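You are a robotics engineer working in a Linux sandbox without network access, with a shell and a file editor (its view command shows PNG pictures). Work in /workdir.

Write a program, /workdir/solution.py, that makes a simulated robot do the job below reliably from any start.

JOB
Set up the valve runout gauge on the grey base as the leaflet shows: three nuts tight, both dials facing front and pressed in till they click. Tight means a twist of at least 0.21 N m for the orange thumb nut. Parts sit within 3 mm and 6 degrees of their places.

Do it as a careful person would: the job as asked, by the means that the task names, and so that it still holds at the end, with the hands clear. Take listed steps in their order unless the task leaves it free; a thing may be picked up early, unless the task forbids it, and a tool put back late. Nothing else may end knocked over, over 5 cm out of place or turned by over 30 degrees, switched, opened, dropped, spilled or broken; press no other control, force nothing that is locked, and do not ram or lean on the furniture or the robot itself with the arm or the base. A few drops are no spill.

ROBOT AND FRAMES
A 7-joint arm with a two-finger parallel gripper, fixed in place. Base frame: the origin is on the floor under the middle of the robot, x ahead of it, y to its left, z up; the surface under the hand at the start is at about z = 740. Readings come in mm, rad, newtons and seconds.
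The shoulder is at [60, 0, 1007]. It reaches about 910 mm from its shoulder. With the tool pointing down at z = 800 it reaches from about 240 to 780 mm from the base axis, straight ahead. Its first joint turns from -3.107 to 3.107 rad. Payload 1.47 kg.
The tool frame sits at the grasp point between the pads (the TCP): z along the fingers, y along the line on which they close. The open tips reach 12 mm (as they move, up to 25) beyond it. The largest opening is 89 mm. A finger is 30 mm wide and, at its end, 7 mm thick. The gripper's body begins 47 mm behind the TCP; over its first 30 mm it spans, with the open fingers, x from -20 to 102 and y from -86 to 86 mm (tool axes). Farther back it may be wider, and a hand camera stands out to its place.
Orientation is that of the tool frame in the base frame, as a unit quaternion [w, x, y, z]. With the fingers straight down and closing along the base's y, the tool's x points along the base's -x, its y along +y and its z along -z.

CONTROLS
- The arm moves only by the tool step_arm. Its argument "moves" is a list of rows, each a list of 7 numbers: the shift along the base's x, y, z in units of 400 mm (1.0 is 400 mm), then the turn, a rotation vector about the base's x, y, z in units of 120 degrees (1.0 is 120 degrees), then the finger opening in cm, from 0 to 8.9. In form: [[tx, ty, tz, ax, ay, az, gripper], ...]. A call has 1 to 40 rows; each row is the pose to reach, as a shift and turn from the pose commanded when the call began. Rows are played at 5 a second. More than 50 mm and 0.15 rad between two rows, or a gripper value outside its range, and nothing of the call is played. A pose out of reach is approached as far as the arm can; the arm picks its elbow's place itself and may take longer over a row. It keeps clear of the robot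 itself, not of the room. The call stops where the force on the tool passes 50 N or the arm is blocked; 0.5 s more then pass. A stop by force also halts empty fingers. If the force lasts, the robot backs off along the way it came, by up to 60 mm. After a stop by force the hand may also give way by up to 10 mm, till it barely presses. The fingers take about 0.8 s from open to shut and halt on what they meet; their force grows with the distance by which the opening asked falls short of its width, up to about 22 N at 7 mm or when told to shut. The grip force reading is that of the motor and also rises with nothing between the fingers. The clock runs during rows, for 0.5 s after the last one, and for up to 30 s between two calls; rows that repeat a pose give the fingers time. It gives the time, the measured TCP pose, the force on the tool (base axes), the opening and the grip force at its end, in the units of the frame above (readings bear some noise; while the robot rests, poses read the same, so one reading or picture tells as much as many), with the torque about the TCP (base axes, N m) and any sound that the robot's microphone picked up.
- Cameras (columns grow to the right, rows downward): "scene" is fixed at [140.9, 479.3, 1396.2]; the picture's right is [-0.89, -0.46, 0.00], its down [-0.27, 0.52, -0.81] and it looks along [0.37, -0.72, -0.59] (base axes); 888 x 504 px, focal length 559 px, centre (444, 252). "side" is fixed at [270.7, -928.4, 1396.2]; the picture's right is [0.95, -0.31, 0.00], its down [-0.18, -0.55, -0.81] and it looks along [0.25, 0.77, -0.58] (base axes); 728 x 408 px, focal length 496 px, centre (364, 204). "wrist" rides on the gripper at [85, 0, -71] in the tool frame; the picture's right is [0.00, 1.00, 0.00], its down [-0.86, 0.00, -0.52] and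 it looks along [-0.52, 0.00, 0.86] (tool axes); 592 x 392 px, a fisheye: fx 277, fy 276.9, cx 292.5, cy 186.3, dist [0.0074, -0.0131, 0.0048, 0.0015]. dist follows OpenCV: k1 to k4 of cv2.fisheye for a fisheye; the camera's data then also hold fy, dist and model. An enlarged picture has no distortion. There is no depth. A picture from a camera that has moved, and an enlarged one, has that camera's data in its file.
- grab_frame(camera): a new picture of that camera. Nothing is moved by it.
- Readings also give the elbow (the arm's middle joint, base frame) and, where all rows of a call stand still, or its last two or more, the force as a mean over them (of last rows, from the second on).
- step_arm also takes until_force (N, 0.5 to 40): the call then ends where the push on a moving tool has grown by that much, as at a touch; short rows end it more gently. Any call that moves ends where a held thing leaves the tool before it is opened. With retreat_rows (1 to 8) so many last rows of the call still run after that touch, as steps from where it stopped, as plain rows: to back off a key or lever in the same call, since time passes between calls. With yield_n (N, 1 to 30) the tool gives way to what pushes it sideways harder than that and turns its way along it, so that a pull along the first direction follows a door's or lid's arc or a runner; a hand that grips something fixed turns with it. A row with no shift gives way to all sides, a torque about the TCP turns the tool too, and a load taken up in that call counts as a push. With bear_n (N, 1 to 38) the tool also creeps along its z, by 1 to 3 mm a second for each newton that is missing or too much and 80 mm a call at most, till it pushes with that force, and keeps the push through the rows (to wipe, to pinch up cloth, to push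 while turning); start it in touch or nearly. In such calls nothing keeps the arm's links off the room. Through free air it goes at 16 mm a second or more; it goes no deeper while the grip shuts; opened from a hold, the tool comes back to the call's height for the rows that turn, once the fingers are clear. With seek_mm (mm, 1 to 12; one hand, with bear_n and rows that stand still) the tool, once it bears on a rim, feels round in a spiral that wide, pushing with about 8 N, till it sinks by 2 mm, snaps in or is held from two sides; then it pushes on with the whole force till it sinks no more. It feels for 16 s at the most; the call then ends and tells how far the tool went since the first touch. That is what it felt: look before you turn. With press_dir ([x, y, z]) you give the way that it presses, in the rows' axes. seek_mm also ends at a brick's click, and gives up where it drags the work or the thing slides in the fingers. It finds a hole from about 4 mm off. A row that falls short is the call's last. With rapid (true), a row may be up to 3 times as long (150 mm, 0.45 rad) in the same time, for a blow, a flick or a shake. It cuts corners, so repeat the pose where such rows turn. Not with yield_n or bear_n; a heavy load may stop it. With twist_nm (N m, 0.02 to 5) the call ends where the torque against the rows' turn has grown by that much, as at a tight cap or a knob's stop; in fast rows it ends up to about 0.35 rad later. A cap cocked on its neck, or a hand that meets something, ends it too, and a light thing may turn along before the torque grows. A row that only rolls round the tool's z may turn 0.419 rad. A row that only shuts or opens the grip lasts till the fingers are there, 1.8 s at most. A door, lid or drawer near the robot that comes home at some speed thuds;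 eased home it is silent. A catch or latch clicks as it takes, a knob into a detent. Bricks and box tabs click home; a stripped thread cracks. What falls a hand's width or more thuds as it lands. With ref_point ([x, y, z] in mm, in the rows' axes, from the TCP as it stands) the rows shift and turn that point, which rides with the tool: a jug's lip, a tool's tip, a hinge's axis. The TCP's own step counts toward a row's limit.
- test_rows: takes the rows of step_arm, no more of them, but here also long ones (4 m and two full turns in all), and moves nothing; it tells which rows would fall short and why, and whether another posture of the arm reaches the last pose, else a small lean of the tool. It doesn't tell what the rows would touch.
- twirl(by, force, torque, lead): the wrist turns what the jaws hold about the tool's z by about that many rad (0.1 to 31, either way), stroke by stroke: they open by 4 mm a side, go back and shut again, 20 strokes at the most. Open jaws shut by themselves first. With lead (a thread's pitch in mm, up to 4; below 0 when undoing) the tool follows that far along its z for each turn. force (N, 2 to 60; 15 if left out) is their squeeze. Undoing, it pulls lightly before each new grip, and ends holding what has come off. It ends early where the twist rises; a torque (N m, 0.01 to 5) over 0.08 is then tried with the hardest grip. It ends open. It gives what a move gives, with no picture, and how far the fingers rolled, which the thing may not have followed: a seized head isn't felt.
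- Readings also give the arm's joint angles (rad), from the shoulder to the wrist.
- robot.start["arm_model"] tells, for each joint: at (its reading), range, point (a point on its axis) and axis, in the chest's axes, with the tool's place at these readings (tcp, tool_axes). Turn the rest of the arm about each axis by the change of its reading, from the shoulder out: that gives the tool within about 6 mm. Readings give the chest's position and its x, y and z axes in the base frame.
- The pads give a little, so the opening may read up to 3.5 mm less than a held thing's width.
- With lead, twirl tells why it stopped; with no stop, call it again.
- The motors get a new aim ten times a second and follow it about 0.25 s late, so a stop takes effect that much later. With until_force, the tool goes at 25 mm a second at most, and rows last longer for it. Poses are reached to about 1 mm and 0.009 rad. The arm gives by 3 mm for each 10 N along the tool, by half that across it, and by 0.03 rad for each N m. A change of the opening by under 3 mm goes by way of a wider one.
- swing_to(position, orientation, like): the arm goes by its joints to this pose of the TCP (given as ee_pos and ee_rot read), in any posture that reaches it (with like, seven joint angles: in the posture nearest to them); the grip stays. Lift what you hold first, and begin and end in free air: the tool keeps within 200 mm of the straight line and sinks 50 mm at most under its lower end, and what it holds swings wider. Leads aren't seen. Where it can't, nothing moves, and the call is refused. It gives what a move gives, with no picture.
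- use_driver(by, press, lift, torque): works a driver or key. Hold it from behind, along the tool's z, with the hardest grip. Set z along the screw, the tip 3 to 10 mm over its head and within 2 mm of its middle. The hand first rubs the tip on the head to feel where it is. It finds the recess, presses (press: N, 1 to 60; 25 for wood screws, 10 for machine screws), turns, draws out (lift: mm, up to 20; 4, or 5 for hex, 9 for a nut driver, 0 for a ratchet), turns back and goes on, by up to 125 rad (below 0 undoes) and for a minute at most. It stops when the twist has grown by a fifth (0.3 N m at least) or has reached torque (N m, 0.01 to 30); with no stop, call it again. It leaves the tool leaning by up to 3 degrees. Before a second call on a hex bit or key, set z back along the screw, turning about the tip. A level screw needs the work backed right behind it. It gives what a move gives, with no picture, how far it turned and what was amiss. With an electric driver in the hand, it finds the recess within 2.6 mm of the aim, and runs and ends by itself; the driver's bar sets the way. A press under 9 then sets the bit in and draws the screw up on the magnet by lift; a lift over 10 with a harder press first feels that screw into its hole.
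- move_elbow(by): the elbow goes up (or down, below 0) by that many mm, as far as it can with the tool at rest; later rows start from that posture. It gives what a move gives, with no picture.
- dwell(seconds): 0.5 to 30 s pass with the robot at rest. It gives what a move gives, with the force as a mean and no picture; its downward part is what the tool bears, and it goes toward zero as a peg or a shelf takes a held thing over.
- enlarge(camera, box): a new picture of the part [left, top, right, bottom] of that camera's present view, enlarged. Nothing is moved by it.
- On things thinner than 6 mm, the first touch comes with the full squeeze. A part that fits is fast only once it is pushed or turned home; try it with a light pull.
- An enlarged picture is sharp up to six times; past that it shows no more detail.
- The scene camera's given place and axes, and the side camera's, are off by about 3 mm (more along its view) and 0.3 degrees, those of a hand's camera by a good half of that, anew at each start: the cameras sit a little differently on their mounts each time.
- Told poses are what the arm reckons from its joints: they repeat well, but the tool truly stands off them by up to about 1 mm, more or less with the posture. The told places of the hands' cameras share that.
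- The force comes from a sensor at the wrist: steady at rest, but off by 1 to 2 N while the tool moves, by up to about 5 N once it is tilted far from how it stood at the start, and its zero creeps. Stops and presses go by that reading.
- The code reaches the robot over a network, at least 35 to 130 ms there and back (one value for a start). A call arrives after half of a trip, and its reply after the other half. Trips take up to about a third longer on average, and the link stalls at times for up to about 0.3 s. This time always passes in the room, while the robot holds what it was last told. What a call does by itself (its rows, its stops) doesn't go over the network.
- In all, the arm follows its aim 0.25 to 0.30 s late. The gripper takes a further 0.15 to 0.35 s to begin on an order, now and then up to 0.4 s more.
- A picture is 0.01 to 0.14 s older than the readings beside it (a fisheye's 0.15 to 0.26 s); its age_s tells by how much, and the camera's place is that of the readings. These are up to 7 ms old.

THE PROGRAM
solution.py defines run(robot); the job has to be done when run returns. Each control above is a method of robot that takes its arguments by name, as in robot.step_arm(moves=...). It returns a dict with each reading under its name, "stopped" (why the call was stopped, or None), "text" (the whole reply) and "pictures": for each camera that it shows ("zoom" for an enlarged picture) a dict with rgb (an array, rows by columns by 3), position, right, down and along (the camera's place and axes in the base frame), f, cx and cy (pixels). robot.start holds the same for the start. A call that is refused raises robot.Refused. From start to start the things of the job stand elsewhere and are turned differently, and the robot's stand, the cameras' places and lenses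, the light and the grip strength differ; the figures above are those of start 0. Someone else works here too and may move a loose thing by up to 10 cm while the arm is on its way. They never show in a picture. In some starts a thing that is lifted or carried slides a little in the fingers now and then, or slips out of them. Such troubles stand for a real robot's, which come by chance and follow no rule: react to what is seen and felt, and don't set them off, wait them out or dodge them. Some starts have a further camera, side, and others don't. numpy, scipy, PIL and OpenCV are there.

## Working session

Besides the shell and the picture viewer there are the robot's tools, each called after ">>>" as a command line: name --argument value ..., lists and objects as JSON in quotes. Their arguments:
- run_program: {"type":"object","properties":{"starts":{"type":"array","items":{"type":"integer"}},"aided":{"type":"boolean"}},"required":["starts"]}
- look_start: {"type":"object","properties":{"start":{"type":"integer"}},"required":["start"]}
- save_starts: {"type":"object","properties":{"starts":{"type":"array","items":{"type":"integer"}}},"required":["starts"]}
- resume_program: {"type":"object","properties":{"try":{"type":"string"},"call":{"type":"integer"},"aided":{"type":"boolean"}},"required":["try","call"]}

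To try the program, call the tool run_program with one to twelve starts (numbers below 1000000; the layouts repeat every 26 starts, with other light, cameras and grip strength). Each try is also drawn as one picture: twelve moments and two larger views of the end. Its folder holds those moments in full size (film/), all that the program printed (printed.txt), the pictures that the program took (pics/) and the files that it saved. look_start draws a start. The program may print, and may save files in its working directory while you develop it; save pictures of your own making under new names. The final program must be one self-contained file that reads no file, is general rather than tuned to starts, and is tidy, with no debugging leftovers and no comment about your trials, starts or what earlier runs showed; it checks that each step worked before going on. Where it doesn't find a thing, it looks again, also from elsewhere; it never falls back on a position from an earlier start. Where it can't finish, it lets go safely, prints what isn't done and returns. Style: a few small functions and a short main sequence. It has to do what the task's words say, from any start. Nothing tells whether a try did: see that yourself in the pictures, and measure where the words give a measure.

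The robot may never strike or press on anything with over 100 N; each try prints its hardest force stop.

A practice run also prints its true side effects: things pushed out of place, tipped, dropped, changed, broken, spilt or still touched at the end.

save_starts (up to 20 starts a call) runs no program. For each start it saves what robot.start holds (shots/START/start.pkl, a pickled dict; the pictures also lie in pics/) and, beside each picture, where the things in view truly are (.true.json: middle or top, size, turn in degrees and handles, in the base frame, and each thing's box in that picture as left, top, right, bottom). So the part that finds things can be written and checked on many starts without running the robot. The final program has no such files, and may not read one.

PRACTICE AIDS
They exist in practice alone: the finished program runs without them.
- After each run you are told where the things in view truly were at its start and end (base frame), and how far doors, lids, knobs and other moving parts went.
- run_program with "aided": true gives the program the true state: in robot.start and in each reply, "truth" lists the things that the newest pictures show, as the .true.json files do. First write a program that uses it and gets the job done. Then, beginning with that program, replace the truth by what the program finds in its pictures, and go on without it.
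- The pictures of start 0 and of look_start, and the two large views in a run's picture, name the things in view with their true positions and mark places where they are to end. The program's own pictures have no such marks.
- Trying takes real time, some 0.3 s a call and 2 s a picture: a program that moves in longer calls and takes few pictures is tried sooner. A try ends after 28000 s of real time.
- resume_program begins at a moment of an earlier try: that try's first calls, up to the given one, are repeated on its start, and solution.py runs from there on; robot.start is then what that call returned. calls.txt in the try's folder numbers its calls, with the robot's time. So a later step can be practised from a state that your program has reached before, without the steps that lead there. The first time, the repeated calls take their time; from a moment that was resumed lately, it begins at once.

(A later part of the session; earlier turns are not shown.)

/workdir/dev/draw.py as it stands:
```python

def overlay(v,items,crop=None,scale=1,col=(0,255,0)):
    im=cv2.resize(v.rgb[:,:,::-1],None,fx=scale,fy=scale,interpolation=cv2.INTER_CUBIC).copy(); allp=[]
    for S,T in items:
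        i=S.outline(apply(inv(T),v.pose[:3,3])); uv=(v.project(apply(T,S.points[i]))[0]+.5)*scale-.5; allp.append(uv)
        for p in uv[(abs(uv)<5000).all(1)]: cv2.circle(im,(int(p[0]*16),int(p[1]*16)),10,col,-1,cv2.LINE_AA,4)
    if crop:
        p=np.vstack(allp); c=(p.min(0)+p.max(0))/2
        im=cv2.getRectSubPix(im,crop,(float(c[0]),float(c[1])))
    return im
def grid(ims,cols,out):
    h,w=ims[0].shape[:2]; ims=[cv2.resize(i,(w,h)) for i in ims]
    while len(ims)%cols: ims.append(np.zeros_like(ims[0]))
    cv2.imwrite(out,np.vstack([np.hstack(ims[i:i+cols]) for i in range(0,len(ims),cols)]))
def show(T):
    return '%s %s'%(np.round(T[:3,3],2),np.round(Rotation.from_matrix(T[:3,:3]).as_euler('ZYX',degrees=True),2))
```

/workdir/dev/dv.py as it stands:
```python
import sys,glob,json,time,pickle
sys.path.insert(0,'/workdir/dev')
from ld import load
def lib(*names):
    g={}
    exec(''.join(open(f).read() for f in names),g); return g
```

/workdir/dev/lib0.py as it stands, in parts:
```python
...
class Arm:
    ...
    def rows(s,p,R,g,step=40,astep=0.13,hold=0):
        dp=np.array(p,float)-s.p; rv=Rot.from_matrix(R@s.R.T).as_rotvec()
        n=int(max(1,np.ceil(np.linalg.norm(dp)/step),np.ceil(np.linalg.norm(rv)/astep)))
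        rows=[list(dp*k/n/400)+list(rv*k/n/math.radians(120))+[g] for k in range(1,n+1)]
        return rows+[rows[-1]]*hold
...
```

View /tmp/a.png

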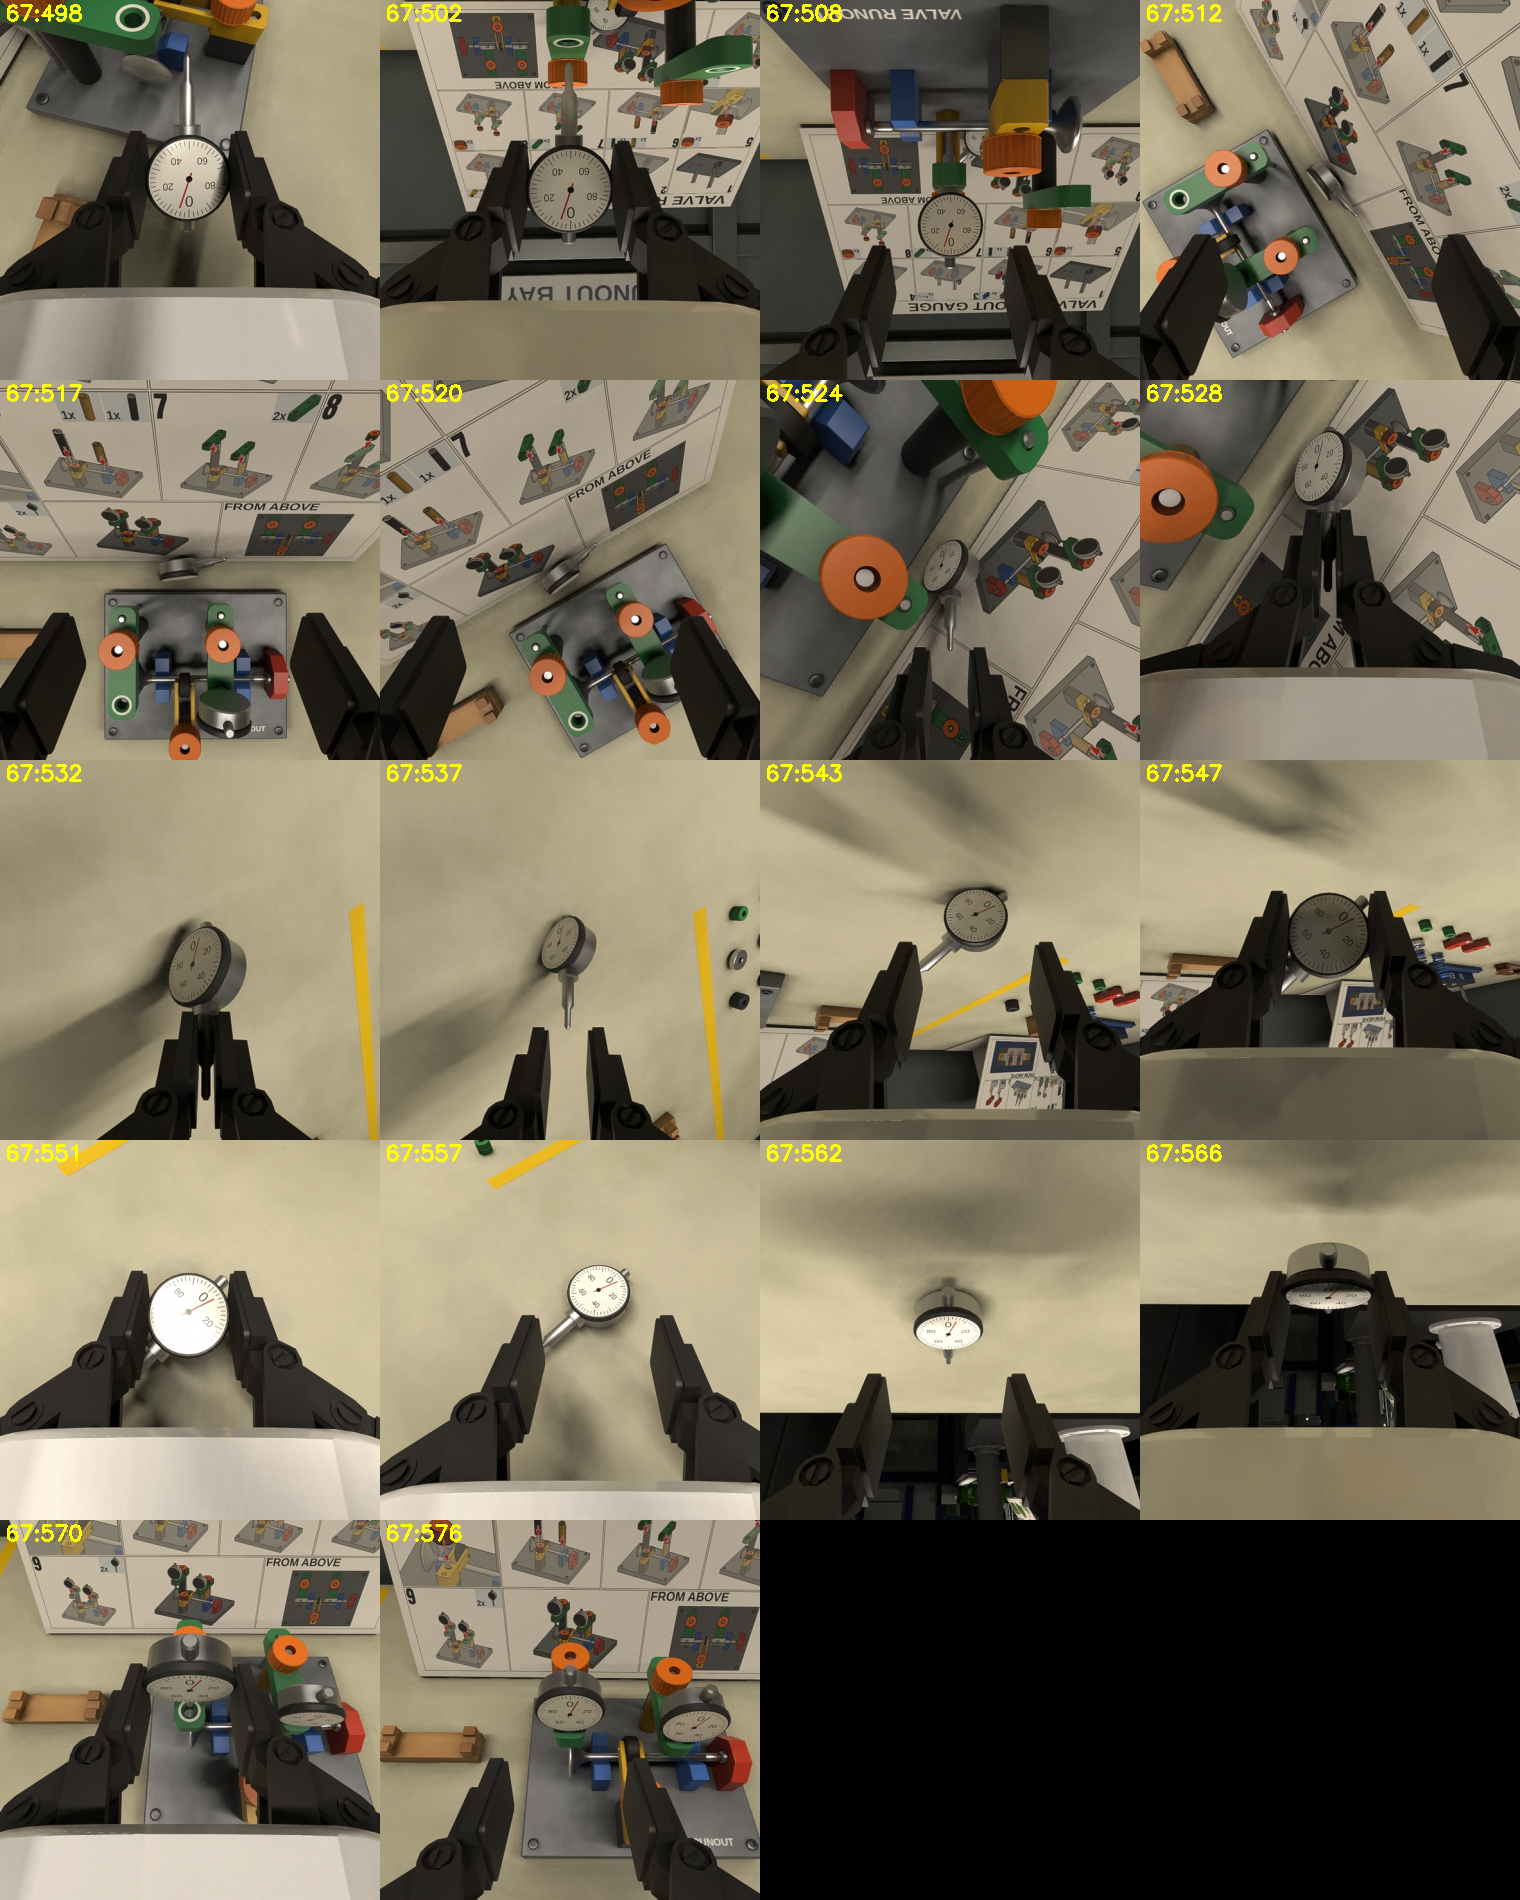

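```bash
cd /workdir && grep -l "pop" runs/0*/log.txt; for f in $(grep -l "pop" runs/0*/log.txt); do echo == $f; n=$(grep -n "pop" $f | tail -1 | cut -d: -f1); sed -n "$((n-16)),$((n+14))p" $f | cut -c1-210; done
```

```text
runs/021_start63/log.txt
runs/022_start78/log.txt
== runs/021_start63/log.txt
382 look
382 confirm dial 0.82 [-0.14 -0.35 -0.41 | 0.56 1.23 -2.56]
383    . step_arm 13 {'until_force': 6} t 1343.10 [559.0, 192.4, 775.3] F [-0.4, -1.5, 0.9] T [0.22, 0.04, 0.15] gap 52.00 q [ 0.4  0.4  0.1  2.2 -1.6  0.6 -0.8] stops so far: 1, the hardest at 50 N
384    . step_arm 3  t 1344.90 [558.8, 192.4, 775.4] F [-0.6, -1.2, 1.0] T [0.18, 0.05, 0.11] gap 41.60 q [ 0.4  0.4  0.1  2.2 -1.6  0.6 -0.8] stops so far: 1, the hardest at 50 N
384 gripped 41.60 42 [-0.6 -1.2  1. ] [-0.20 -0.52 0.82 | -0.15 -0.16 0.26]
385    . step_arm 13 {'until_force': 15} t 1348.10 [559.5, 192.5, 822.8] F [-0.5, -1.4, 0.6] T [0.23, 0.08, 0.13] gap 41.60 q [ 0.3  0.3  0.1  2.2 -1.5  0.6 -1. ] stops so far: 1, the hardest at 50 N
386 look
386 held 0.90 [0.84 -0.03 -1.17 | -0.02 1.12 0.72]
387    . step_arm 3  t 1349.80 [558.7, 192.4, 919.7] F [-0.2, -1.4, 0.3] T [0.22, 0.07, 0.12] gap 41.60 q [ 0.3  0.1  0.2  2.3 -1.2  0.6 -1.4] stops so far: 1, the hardest at 50 N
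388    . step_arm 27  t 1355.80 [655.0, 70.5, 894.8] F [-0.3, -0.8, 0.4] T [0.09, 0.14, 0.1] gap 41.60 q [-0.2  0.3  0.3  2.1 -2.7  0.3  2.7] stops so far: 1, the hardest at 50 N
389 look
389 held 0.88 [-0.41 -0.28 -0.72 | 0.11 -0.39 0.34]
389 owner 1.00 [-0.24 0.19 -0.29 | -0.00 0.00 -0.47]
390    . step_arm 3  t 1357.40 [654.8, 70.7, 887.0] F [-0.1, -1.2, -0.1] T [0.13, 0.09, 0.17] gap 41.60 q [-0.2  0.3  0.3  2.1 -2.7  0.3  2.7] stops so far: 1, the hardest at 50 N
391    . step_arm 18 {'until_force': 7} t 1361.70 [655.3, 70.3, 847.2] F [-1.1, -2.0, 0.0] T [0.21, -0.01, 0.15] gap 41.60 q [-0.2  0.4  0.3  2.1 -2.8  0.4  2.7] heard: snap stops so far: 1, the hardest at 50 N
391 lowered [0.23 -0.47 1.00 | 0.12 -0.06 -0.23] [-1.  -0.8  0.1]
392    . step_arm 3  t 1363.30 [655.1, 71.2, 847.9] F [-0.4, -1.3, 0.2] T [0.12, 0.0, 0.16] gap 51.60 q [-0.2  0.4  0.3  2.1 -2.8  0.4  2.7] heard: pop stops so far: 1, the hardest at 50 N
393    . step_arm 8  t 1365.50 [603.9, 71.5, 878.6] F [-0.3, -0.7, 0.6] T [0.08, 0.06, 0.09] gap 51.60 q [-0.2  0.2  0.3  2.3 -2.7  0.4  2.8] stops so far: 1, the hardest at 50 N
394 look
394 inspect 0.95 [-0.11 0.07 0.47 | -0.08 -0.78 0.05]
394 === state 18 dial real 2079 MB 364
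394 plan dial 24.52 steps 2 tested 4 w 42 52.00 polar [-11. -28.  22.] [ 29.  -9. -72.] grip [-23.  -0.  -0.]
395    . step_arm 2  t 1367.10 [603.5, 71.4, 927.8] F [-0.7, -1.0, 0.6] T [0.1, 0.03, 0.12] gap 51.60 q [-0.2  0.1  0.3  2.3 -2.7  0.3  2.7] stops so far: 1, the hardest at 50 N
396    . step_arm 18  t 1371.30 [825.9, -193.5, 823.9] F [-0.1, -1.3, 0.8] T [0.22, 0.05, 0.07] gap 51.60 q [-0.3  1.   0.2  1.1 -0.6  0.6  0.8] stops so far: 1, the hardest at 50 N
397 look
397 confirm dial 0.91 [0.78 -0.79 -0.11 | 0.02 -0.17 -2.94]
398    . step_arm 12 {'until_force': 6} t 1374.80 [850.0, -212.0, 770.8] F [0.0, -1.0, 1.2] T [0.2, 0.05, 0.05] gap 51.60 q [-0.3  1.3  0.2  0.7 -0.6  0.7  0.8] stops so far: 1, the hardest at 50 N
399    . step_arm 3  t 1377.10 [849.8, -212.0, 770.8] F [0.3, -1.4, 0.7] T [0.24, 0.03, 0.07] gap 40.80 q [-0.3  1.3  0.2  0.7 -0.6  0.7  0.8] stops so far: 1, the hardest at 50 N
399 gripped 40.80 42 [ 0.3 -1.4  0.7] [-0.51 0.22 -0.38 | -0.00 0.06 -0.13]
400    . step_arm 13 {'until_force': 15} t 1380.30 [850.1, -212.3, 819.2] F [-0.4, -0.7, 0.5] T [0.18, 0.02, 0.05] gap 40.80 q [-0.3  1.2  0.2  0.7 -0.5  0.8  0.7] stops so far: 1, the hardest at 50 N
401 look
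== runs/022_start78/log.txt
755    . step_arm 3  t 2159.90 [678.4, -148.3, 876.8] F [0.6, 1.9, 2.7] T [-0.03, -0.05, 0.0] gap 17.90 q [-0.9  0.9  1.   1.4 -0.8  1.3 -1.4] heard: pop
756    . step_arm 3  t 2161.50 [678.1, -148.9, 875.1] F [-0.2, 0.5, 0.4] T [-0.06, -0.01, -0.01] gap 27.30 q [-0.9  0.9  1.   1.4 -0.8  1.3 -1.4] heard: snap
757    . step_arm 8  t 2163.70 [678.1, -147.5, 935.0] F [-0.3, 0.3, 0.5] T [-0.04, -0.02, -0.01] gap 27.30 q [-0.8  0.9  1.   1.3 -0.8  1.4 -1.4] 
758 look
758 inspect 0.92 [-0.07 0.19 0.56 | 0.18 -0.35 0.37]
758 === state 30 dial real 3532 MB 407
758 plan dial 5.10 steps 1 tested 2 w 17 27.00 polar [   0.   -0. -104.] [   0.   -0. -103.] grip [ 0.  0. 14.]
759    . step_arm 5  t 2165.50 [565.2, -120.1, 1000.1] F [-0.9, 0.3, 0.5] T [-0.03, -0.07, 0.0] gap 27.30 q [-1.4  0.5  1.4  1.8 -0.5  1.3 -1.4] 
760    . swing_to 0 {'position': [565.2, -120.1, 1000.1], 'orientation': [0.013, 0.706, 0.708, -0.011], 'like': [-0.23425347417038286, 0.3, 0, 1.6, 0, 1.2, -1.7915571027823793]} t 2167.70 [565.2, -120.5, 1000.3
761    . step_arm 6  t 2169.50 [678.3, -148.5, 936.1] F [-0.6, 0.5, 0.8] T [-0.07, -0.06, -0.01] gap 27.30 q [-0.3  0.6  0.1  1.3 -0.1  1.2 -1.8] 
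762    . step_arm 4 {'until_force': 12} t 2171.00 [678.0, -148.2, 935.6] F [-0.5, 0.5, 0.6] T [-0.07, -0.06, -0.01] gap 27.30 q [-0.3  0.6  0.1  1.3 -0.1  1.2 -1.8] 
763 look
763 confirm dial 0.90 [0.07 -0.01 0.06 | 0.05 -0.08 -0.07]
764    . step_arm 12 {'until_force': 6} t 2174.60 [677.9, -149.0, 875.5] F [-0.4, 0.5, 0.6] T [-0.06, -0.04, -0.01] gap 27.30 q [-0.3  0.6  0.1  1.4 -0.1  1.1 -1.8] 
765    . step_arm 3  t 2176.40 [678.5, -147.8, 875.6] F [-1.0, 0.9, 0.7] T [-0.06, -0.03, -0.02] gap 17.90 q [-0.3  0.6  0.1  1.4 -0.1  1.1 -1.8] 
765 gripped 17.90 17 [-1.   0.9  0.7] [0.14 0.65 -0.15 | -0.24 -0.05 0.06]
766    . step_arm 13 {'until_force': 15} t 2179.60 [678.1, -148.8, 923.4] F [-0.2, 0.4, -0.2] T [-0.04, -0.01, -0.01] gap 17.90 q [-0.3  0.6  0.1  1.3 -0.1  1.2 -1.8] heard: pop
767 look
767 held 0.95 [1.23 -0.22 -0.47 | 0.09 0.58 0.02]
768    . step_arm 1  t 2181.20 [678.1, -148.4, 947.1] F [-0.5, 0.7, -0.2] T [-0.09, -0.05, -0.02] gap 17.90 q [-0.3  0.6  0.1  1.3 -0.1  1.3 -1.8] 
769    . step_arm 2  t 2183.00 [678.8, -148.2, 949.5] F [-0.3, 0.3, -0.1] T [-0.03, -0.03, -0.01] gap 17.90 q [-0.3  0.6  0.1  1.3 -0.1  1.3 -1.8] 
770    . step_arm 4 {'until_force': 12} t 2185.30 [679.1, -147.7, 922.9] F [-0.4, 0.6, 0.0] T [-0.09, -0.03, -0.01] gap 17.90 q [-0.3  0.6  0.1  1.3 -0.1  1.2 -1.8] 
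771 look
771 held 0.93 [0.05 0.08 -0.44 | -0.04 -0.35 0.02]
771 owner 0.97 [0.09 -1.00 0.11 | -0.00 0.00 0.26]
772    . step_arm 3  t 2186.60 [678.2, -149.5, 914.5] F [-0.3, 0.5, -0.1] T [-0.07, -0.02, -0.01] gap 17.90 q [-0.3  0.6  0.1  1.3 -0.1  1.2 -1.8] 
773    . step_arm 18 {'until_force': 7} t 2190.90 [678.6, -148.1, 875.6] F [-1.9, 3.6, -0.2] T [-0.08, -0.1, -0.04] gap 17.90 q [-0.3  0.7  0.1  1.4 -0.1  1.1 -1.8] heard: snap stopped in row 18: FORCE
773 lowered [-0.10 1.17 1.53 | 0.31 -0.03 0.16] [-1.6  3.1 -0.1]
774    . step_arm 4 {'until_force': 7} t 2192.50 [678.5, -148.0, 875.6] F [-0.9, 1.9, 0.7] T [-0.04, -0.03, -0.01] gap 17.90 q [-0.3  0.7  0.1  1.4 -0.1  1.1 -1.8] stopped in row 4: FORCE
774 lowered [0.14 -0.37 1.53 | 0.15 -0.19 0.16] [-0.6  1.4  0.8]
775    . step_arm 3  t 2193.70 [678.6, -148.0, 875.6] F [-2.8, 3.3, 2.4] T [-0.04, -0.01, -0.04] gap 17.90 q [-0.3  0.7  0.1  1.4 -0.1  1.1 -1.8] 
```

```bash
cd /workdir && cat dev/shown.py | head -40; cat dev/x_far.py; grep -n "DEV" src/h_work.py | cut -c1-200; cat dev/build.py
```

```text
# shown.py run_prefix call... : overlays of the logged fits (env S=size, RAW=1, Z=zoom)
from data import *
class Run:
    def __init__(s,name):
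        s.f=glob.glob(f'/workdir/runs/{name}*')[0]; s.V=pickle.load(open(s.f+'/views.pkl','rb'))
        s.pics={int(p.split('/')[-1][:-9]):p for p in glob.glob(s.f+'/pics/*zoom.png')}
        ps=[s.pics[k] for k in sorted(s.pics)]; at=lambda p: np.array(json.load(open(p[:-3]+'json'))['position'])
        while norm(at(ps[0])-s.V[min(s.V)]['pose'][:3,3])>8: ps.pop(0)
        s.pics=dict(zip(sorted(s.V),ps))
    def view(s,c):
        V=s.V[c]; v=mkview(s.pics[c],V['gap'],balance=V['balance'],tool=V['tool']); v.pose=V['pose']; return v
if __name__=='__main__':
    size=int(os.environ.get('S',500)); ims=[]; zoom=float(os.environ.get('Z',1))
    for a in sys.argv[1:]:
        if '_' in a or a.startswith('0'): r=Run(a); continue
        c=int(a); v=r.view(c); items=[(SHAPES[k],T) for _,k,T in r.V[c]['draw']]
        if zoom>1: im=overlay(v,items[:1],crop=(592,592),scale=zoom)
        else: im=overlay(v,items) if items and not os.environ.get('RAW') else v.rgb[:,:,::-1].copy()
        cv2.putText(im,str(c),(5,20),0,0.7,(255,255,255),2); ims.append(cv2.resize(im,(size,size),interpolation=cv2.INTER_AREA))
    grid(ims,min(len(ims),1500//size),'/tmp/a.png')


# ---- dev: only frees the farthest part, then tries a drag on it
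_advance0, _open, _far = advance, Scene.open_seats, {}
def advance(hand, scene):
    if scene.stale: survey(hand, scene); scene.stale = False
    if not _far:
        _far.update(kind=max((t for t in scene.things if t.kind in ("stop", "dial")), key=lambda t: t.centre[0]).kind, n=0)
        Scene.open_seats = lambda s: [x for x in _open(s) if x[0] == _far["kind"]]
    _far["n"] += 1
    parts = sorted(scene.of_kind(_far["kind"]), key=lambda t: -t.centre[0])
    if _far["n"] > 1 and parts[0].centre[0] < 720 or _far["n"] > 3:
        thing = min(parts, key=lambda t: t.centre[0])
        drag(hand, scene, thing); hand.move(shift(0, 0, 60) @ hand.tool); hand.look(thing.centre); raise RuntimeError("done")
    for t in parts[1:]: t.seated = True
    try: _advance0(hand, scene)
    finally:
        for t in parts[1:]: t.seated = False
45:    log("confirm", thing.kind, sure, difference(pose, thing.pose), draw=[(thing.shape, pose)])  # DEV
63:    log("held", share, difference(inv(hand.tool) @ pose, held), draw=[(thing.shape, pose)])  # DEV
82:    log("gripped", hand.gap, step.width, hand.force, difference(hand.tool, tool))  # DEV
117:        log("owner", share, difference(seen, owner.pose), draw=[(owner.shape, seen)])  # DEV
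137:        log("lowered", difference(hand.tool, seated), hand.force - free)  # DEV
151:        log("sought", difference(hand.tool, seated), hand.force)  # DEV
200:            log("pressed", difference(hand.tool @ hand.load.pose, target))  # DEV
209:        start = hand.tool  # DEV
211:        log("pushed", difference(hand.tool, start), hand.force)  # DEV
224:    log("inspect", share, miss, draw=[(thing.shape, thing.pose)])  # DEV
295:    log("closer", thing.kind, first[0], sure, thing.pose, pose, draw=[(thing.shape, pose)])  # DEV
303:    log("drag", thing.kind, thing.centre, path[0], path[-1])  # DEV
#!/usr/bin/env python3
# build.py            -> final program;  build.py dev [run_folder index] [limit=N] [extra=file]
import sys,glob,pickle,base64,subprocess
src=''.join(open(f).read() for f in sorted(glob.glob('/workdir/src/*.py')))
opts=dict(a.split('=') for a in sys.argv[1:] if '=' in a); args=[a for a in sys.argv[1:] if '=' not in a]
if args:
    state=None
    if len(args)>1:
        st=pickle.load(open(glob.glob(f'/workdir/runs/{args[1]}*')[0]+'/states.pkl','rb'))[int(args[2])]; state=base64.b64encode(pickle.dumps(st)); print('resume at call',st['call'])
    if 'extra' in opts: src+=open(opts['extra']).read()
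    src+=open('/workdir/dev/m_dev.py').read()+f'STATE={state!r}\nLIMIT={opts.get("limit",99)}\n'
else:
    src=''.join(l for l in src.splitlines(True) if not l.rstrip().endswith('# DEV'))
open('/workdir/solution.py','w').write(src)
subprocess.run(['python3','-B','-c','import solution'],cwd='/workdir')
```

```bash
cd /workdir && cat > /tmp/pre.py <<'E'
import sys,glob,os,cv2,numpy as np
S=250; rows=[]
for a in sys.argv[1:]:
    r,n=a.split(':'); n=int(n)
    fs=sorted(glob.glob(f'/workdir/runs/{r}/pics/*zoom.png'),key=lambda f:int(os.path.basename(f).split('_')[0]))
    num=[int(os.path.basename(f).split('_')[0]) for f in fs]; i=num.index(n); ims=[]
    for k in [i-4,i-3,i-2,i-1,i+8,i+9]:
        k=min(k,len(fs)-1)
        im=cv2.resize(cv2.imread(fs[k]),(S,S),interpolation=cv2.INTER_AREA)
        cv2.putText(im,r.split('start')[1]+':'+str(num[k]),(5,20),0,0.6,(0,255,255),2); ims.append(im)
    rows.append(np.hstack(ims))
cv2.imwrite('/tmp/a.png',np.vstack(rows))
E
python3 /tmp/pre.py 029_start66:384 029_start67:127 029_start67:192 029_start67:296 029_start67:357 029_start68:259; cp /tmp/a.png /tmp/p1.png
python3 /tmp/pre.py 029_start69:228 029_start70:157 029_start70:432 029_start71:60 029_start71:147 029_start71:425; cp /tmp/a.png /tmp/p2.png
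python3 /tmp/pre.py 029_start72:210 029_start72:285 029_start72:338 029_start74:154 029_start74:191; cp /tmp/a.png /tmp/p3.png; cat dev/data.py | head -30
```

```text
import sys; sys.path.insert(0,'/workdir/dev')
from dv import *
import os
LIB=lib(*[f for f in sorted(glob.glob('/workdir/src/*.py')) if 'z_main' not in f],'/workdir/dev/draw.py'); LIB['log']=print; globals().update(LIB)
NAMES={'blue vee block':'vee','red end stop':'stop','master valve':'valve','yellow roller arm':'roller','tall black spacer':'black','short brass spacer':'brass','green dial arm':'arm','dial indicator':'dial','orange thumb nut':'nut','dial holder':'holder','valve rest':'rest'}
LEAF={0:(886,-145,0),1:(891,-131,-1),2:(885,-40,-2),3:(880,-178,1),4:(875,-150,-1),5:(875,-65,1),6:(882,-99,-2),7:(881,-105,-2),8:(892,-10,0),9:(884,-82,-2),10:(892,90,0),11:(888,99,1),12:(888,-66,-1)}
REST={0:(735,-6,-7),1:(654,125,-17),2:(631,154,-11),3:(703,90,0),4:(703,90,0),5:(703,140,0),6:(679,172,16),7:(721,95,14),8:(741,201,0),9:(660,129,16),10:(693,310,29),11:(687,276,-4),12:(656,227,-24)}
def folder(k): return glob.glob(f'/workdir/runs/00[89]_start{k}')[0]
def mkview(f,gap=89,mount=np.eye(4),balance=None,tool=None):
    p=load(f); t=shift(p['position']); t[:3,:3]=Rotation.from_matrix(np.column_stack([p[k] for k in ('right','down','along')])).as_matrix()
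    v=View(p,t@inv(CAMERA) if tool is None else tool,gap,mount,balance); v.rgb=p['rgb']; return v
def views(k,mount=np.eye(4)):
    fs=sorted(glob.glob(folder(k)+'/pics/*zoom.png')); v0=mkview(fs[0],mount=mount)
    return [v0]+[mkview(f,mount=mount,balance=v0.balance) for f in fs[1:]]
def base_guess(k):
    l=[l for l in open(folder(k)+'/log.txt') if l.startswith('base')][0]
    return shift(np.array(l[l.index('[')+1:l.index(']')].split(),float))
def truth(k):
    out={}
    for c in ('scene','side','wrist'):
        f=f'/workdir/shots/{k}/pics/000_{c}.true.json'
        if os.path.exists(f):
            for t in json.load(open(f))['things']:
                if t['name'] in NAMES: out[NAMES[t['name']],tuple(t['centre'])]=t
    return [(k_,np.array(c),t['yaw']+90,t['tilt']) for (k_,c),t in out.items()]
def calibrated(k):
    vs=views(k); base=Thing('base',base_guess(k)); M=calibrate(base,vs[1:])
    for v in vs: v.pose=v.told@M
    return vs,base,M
```

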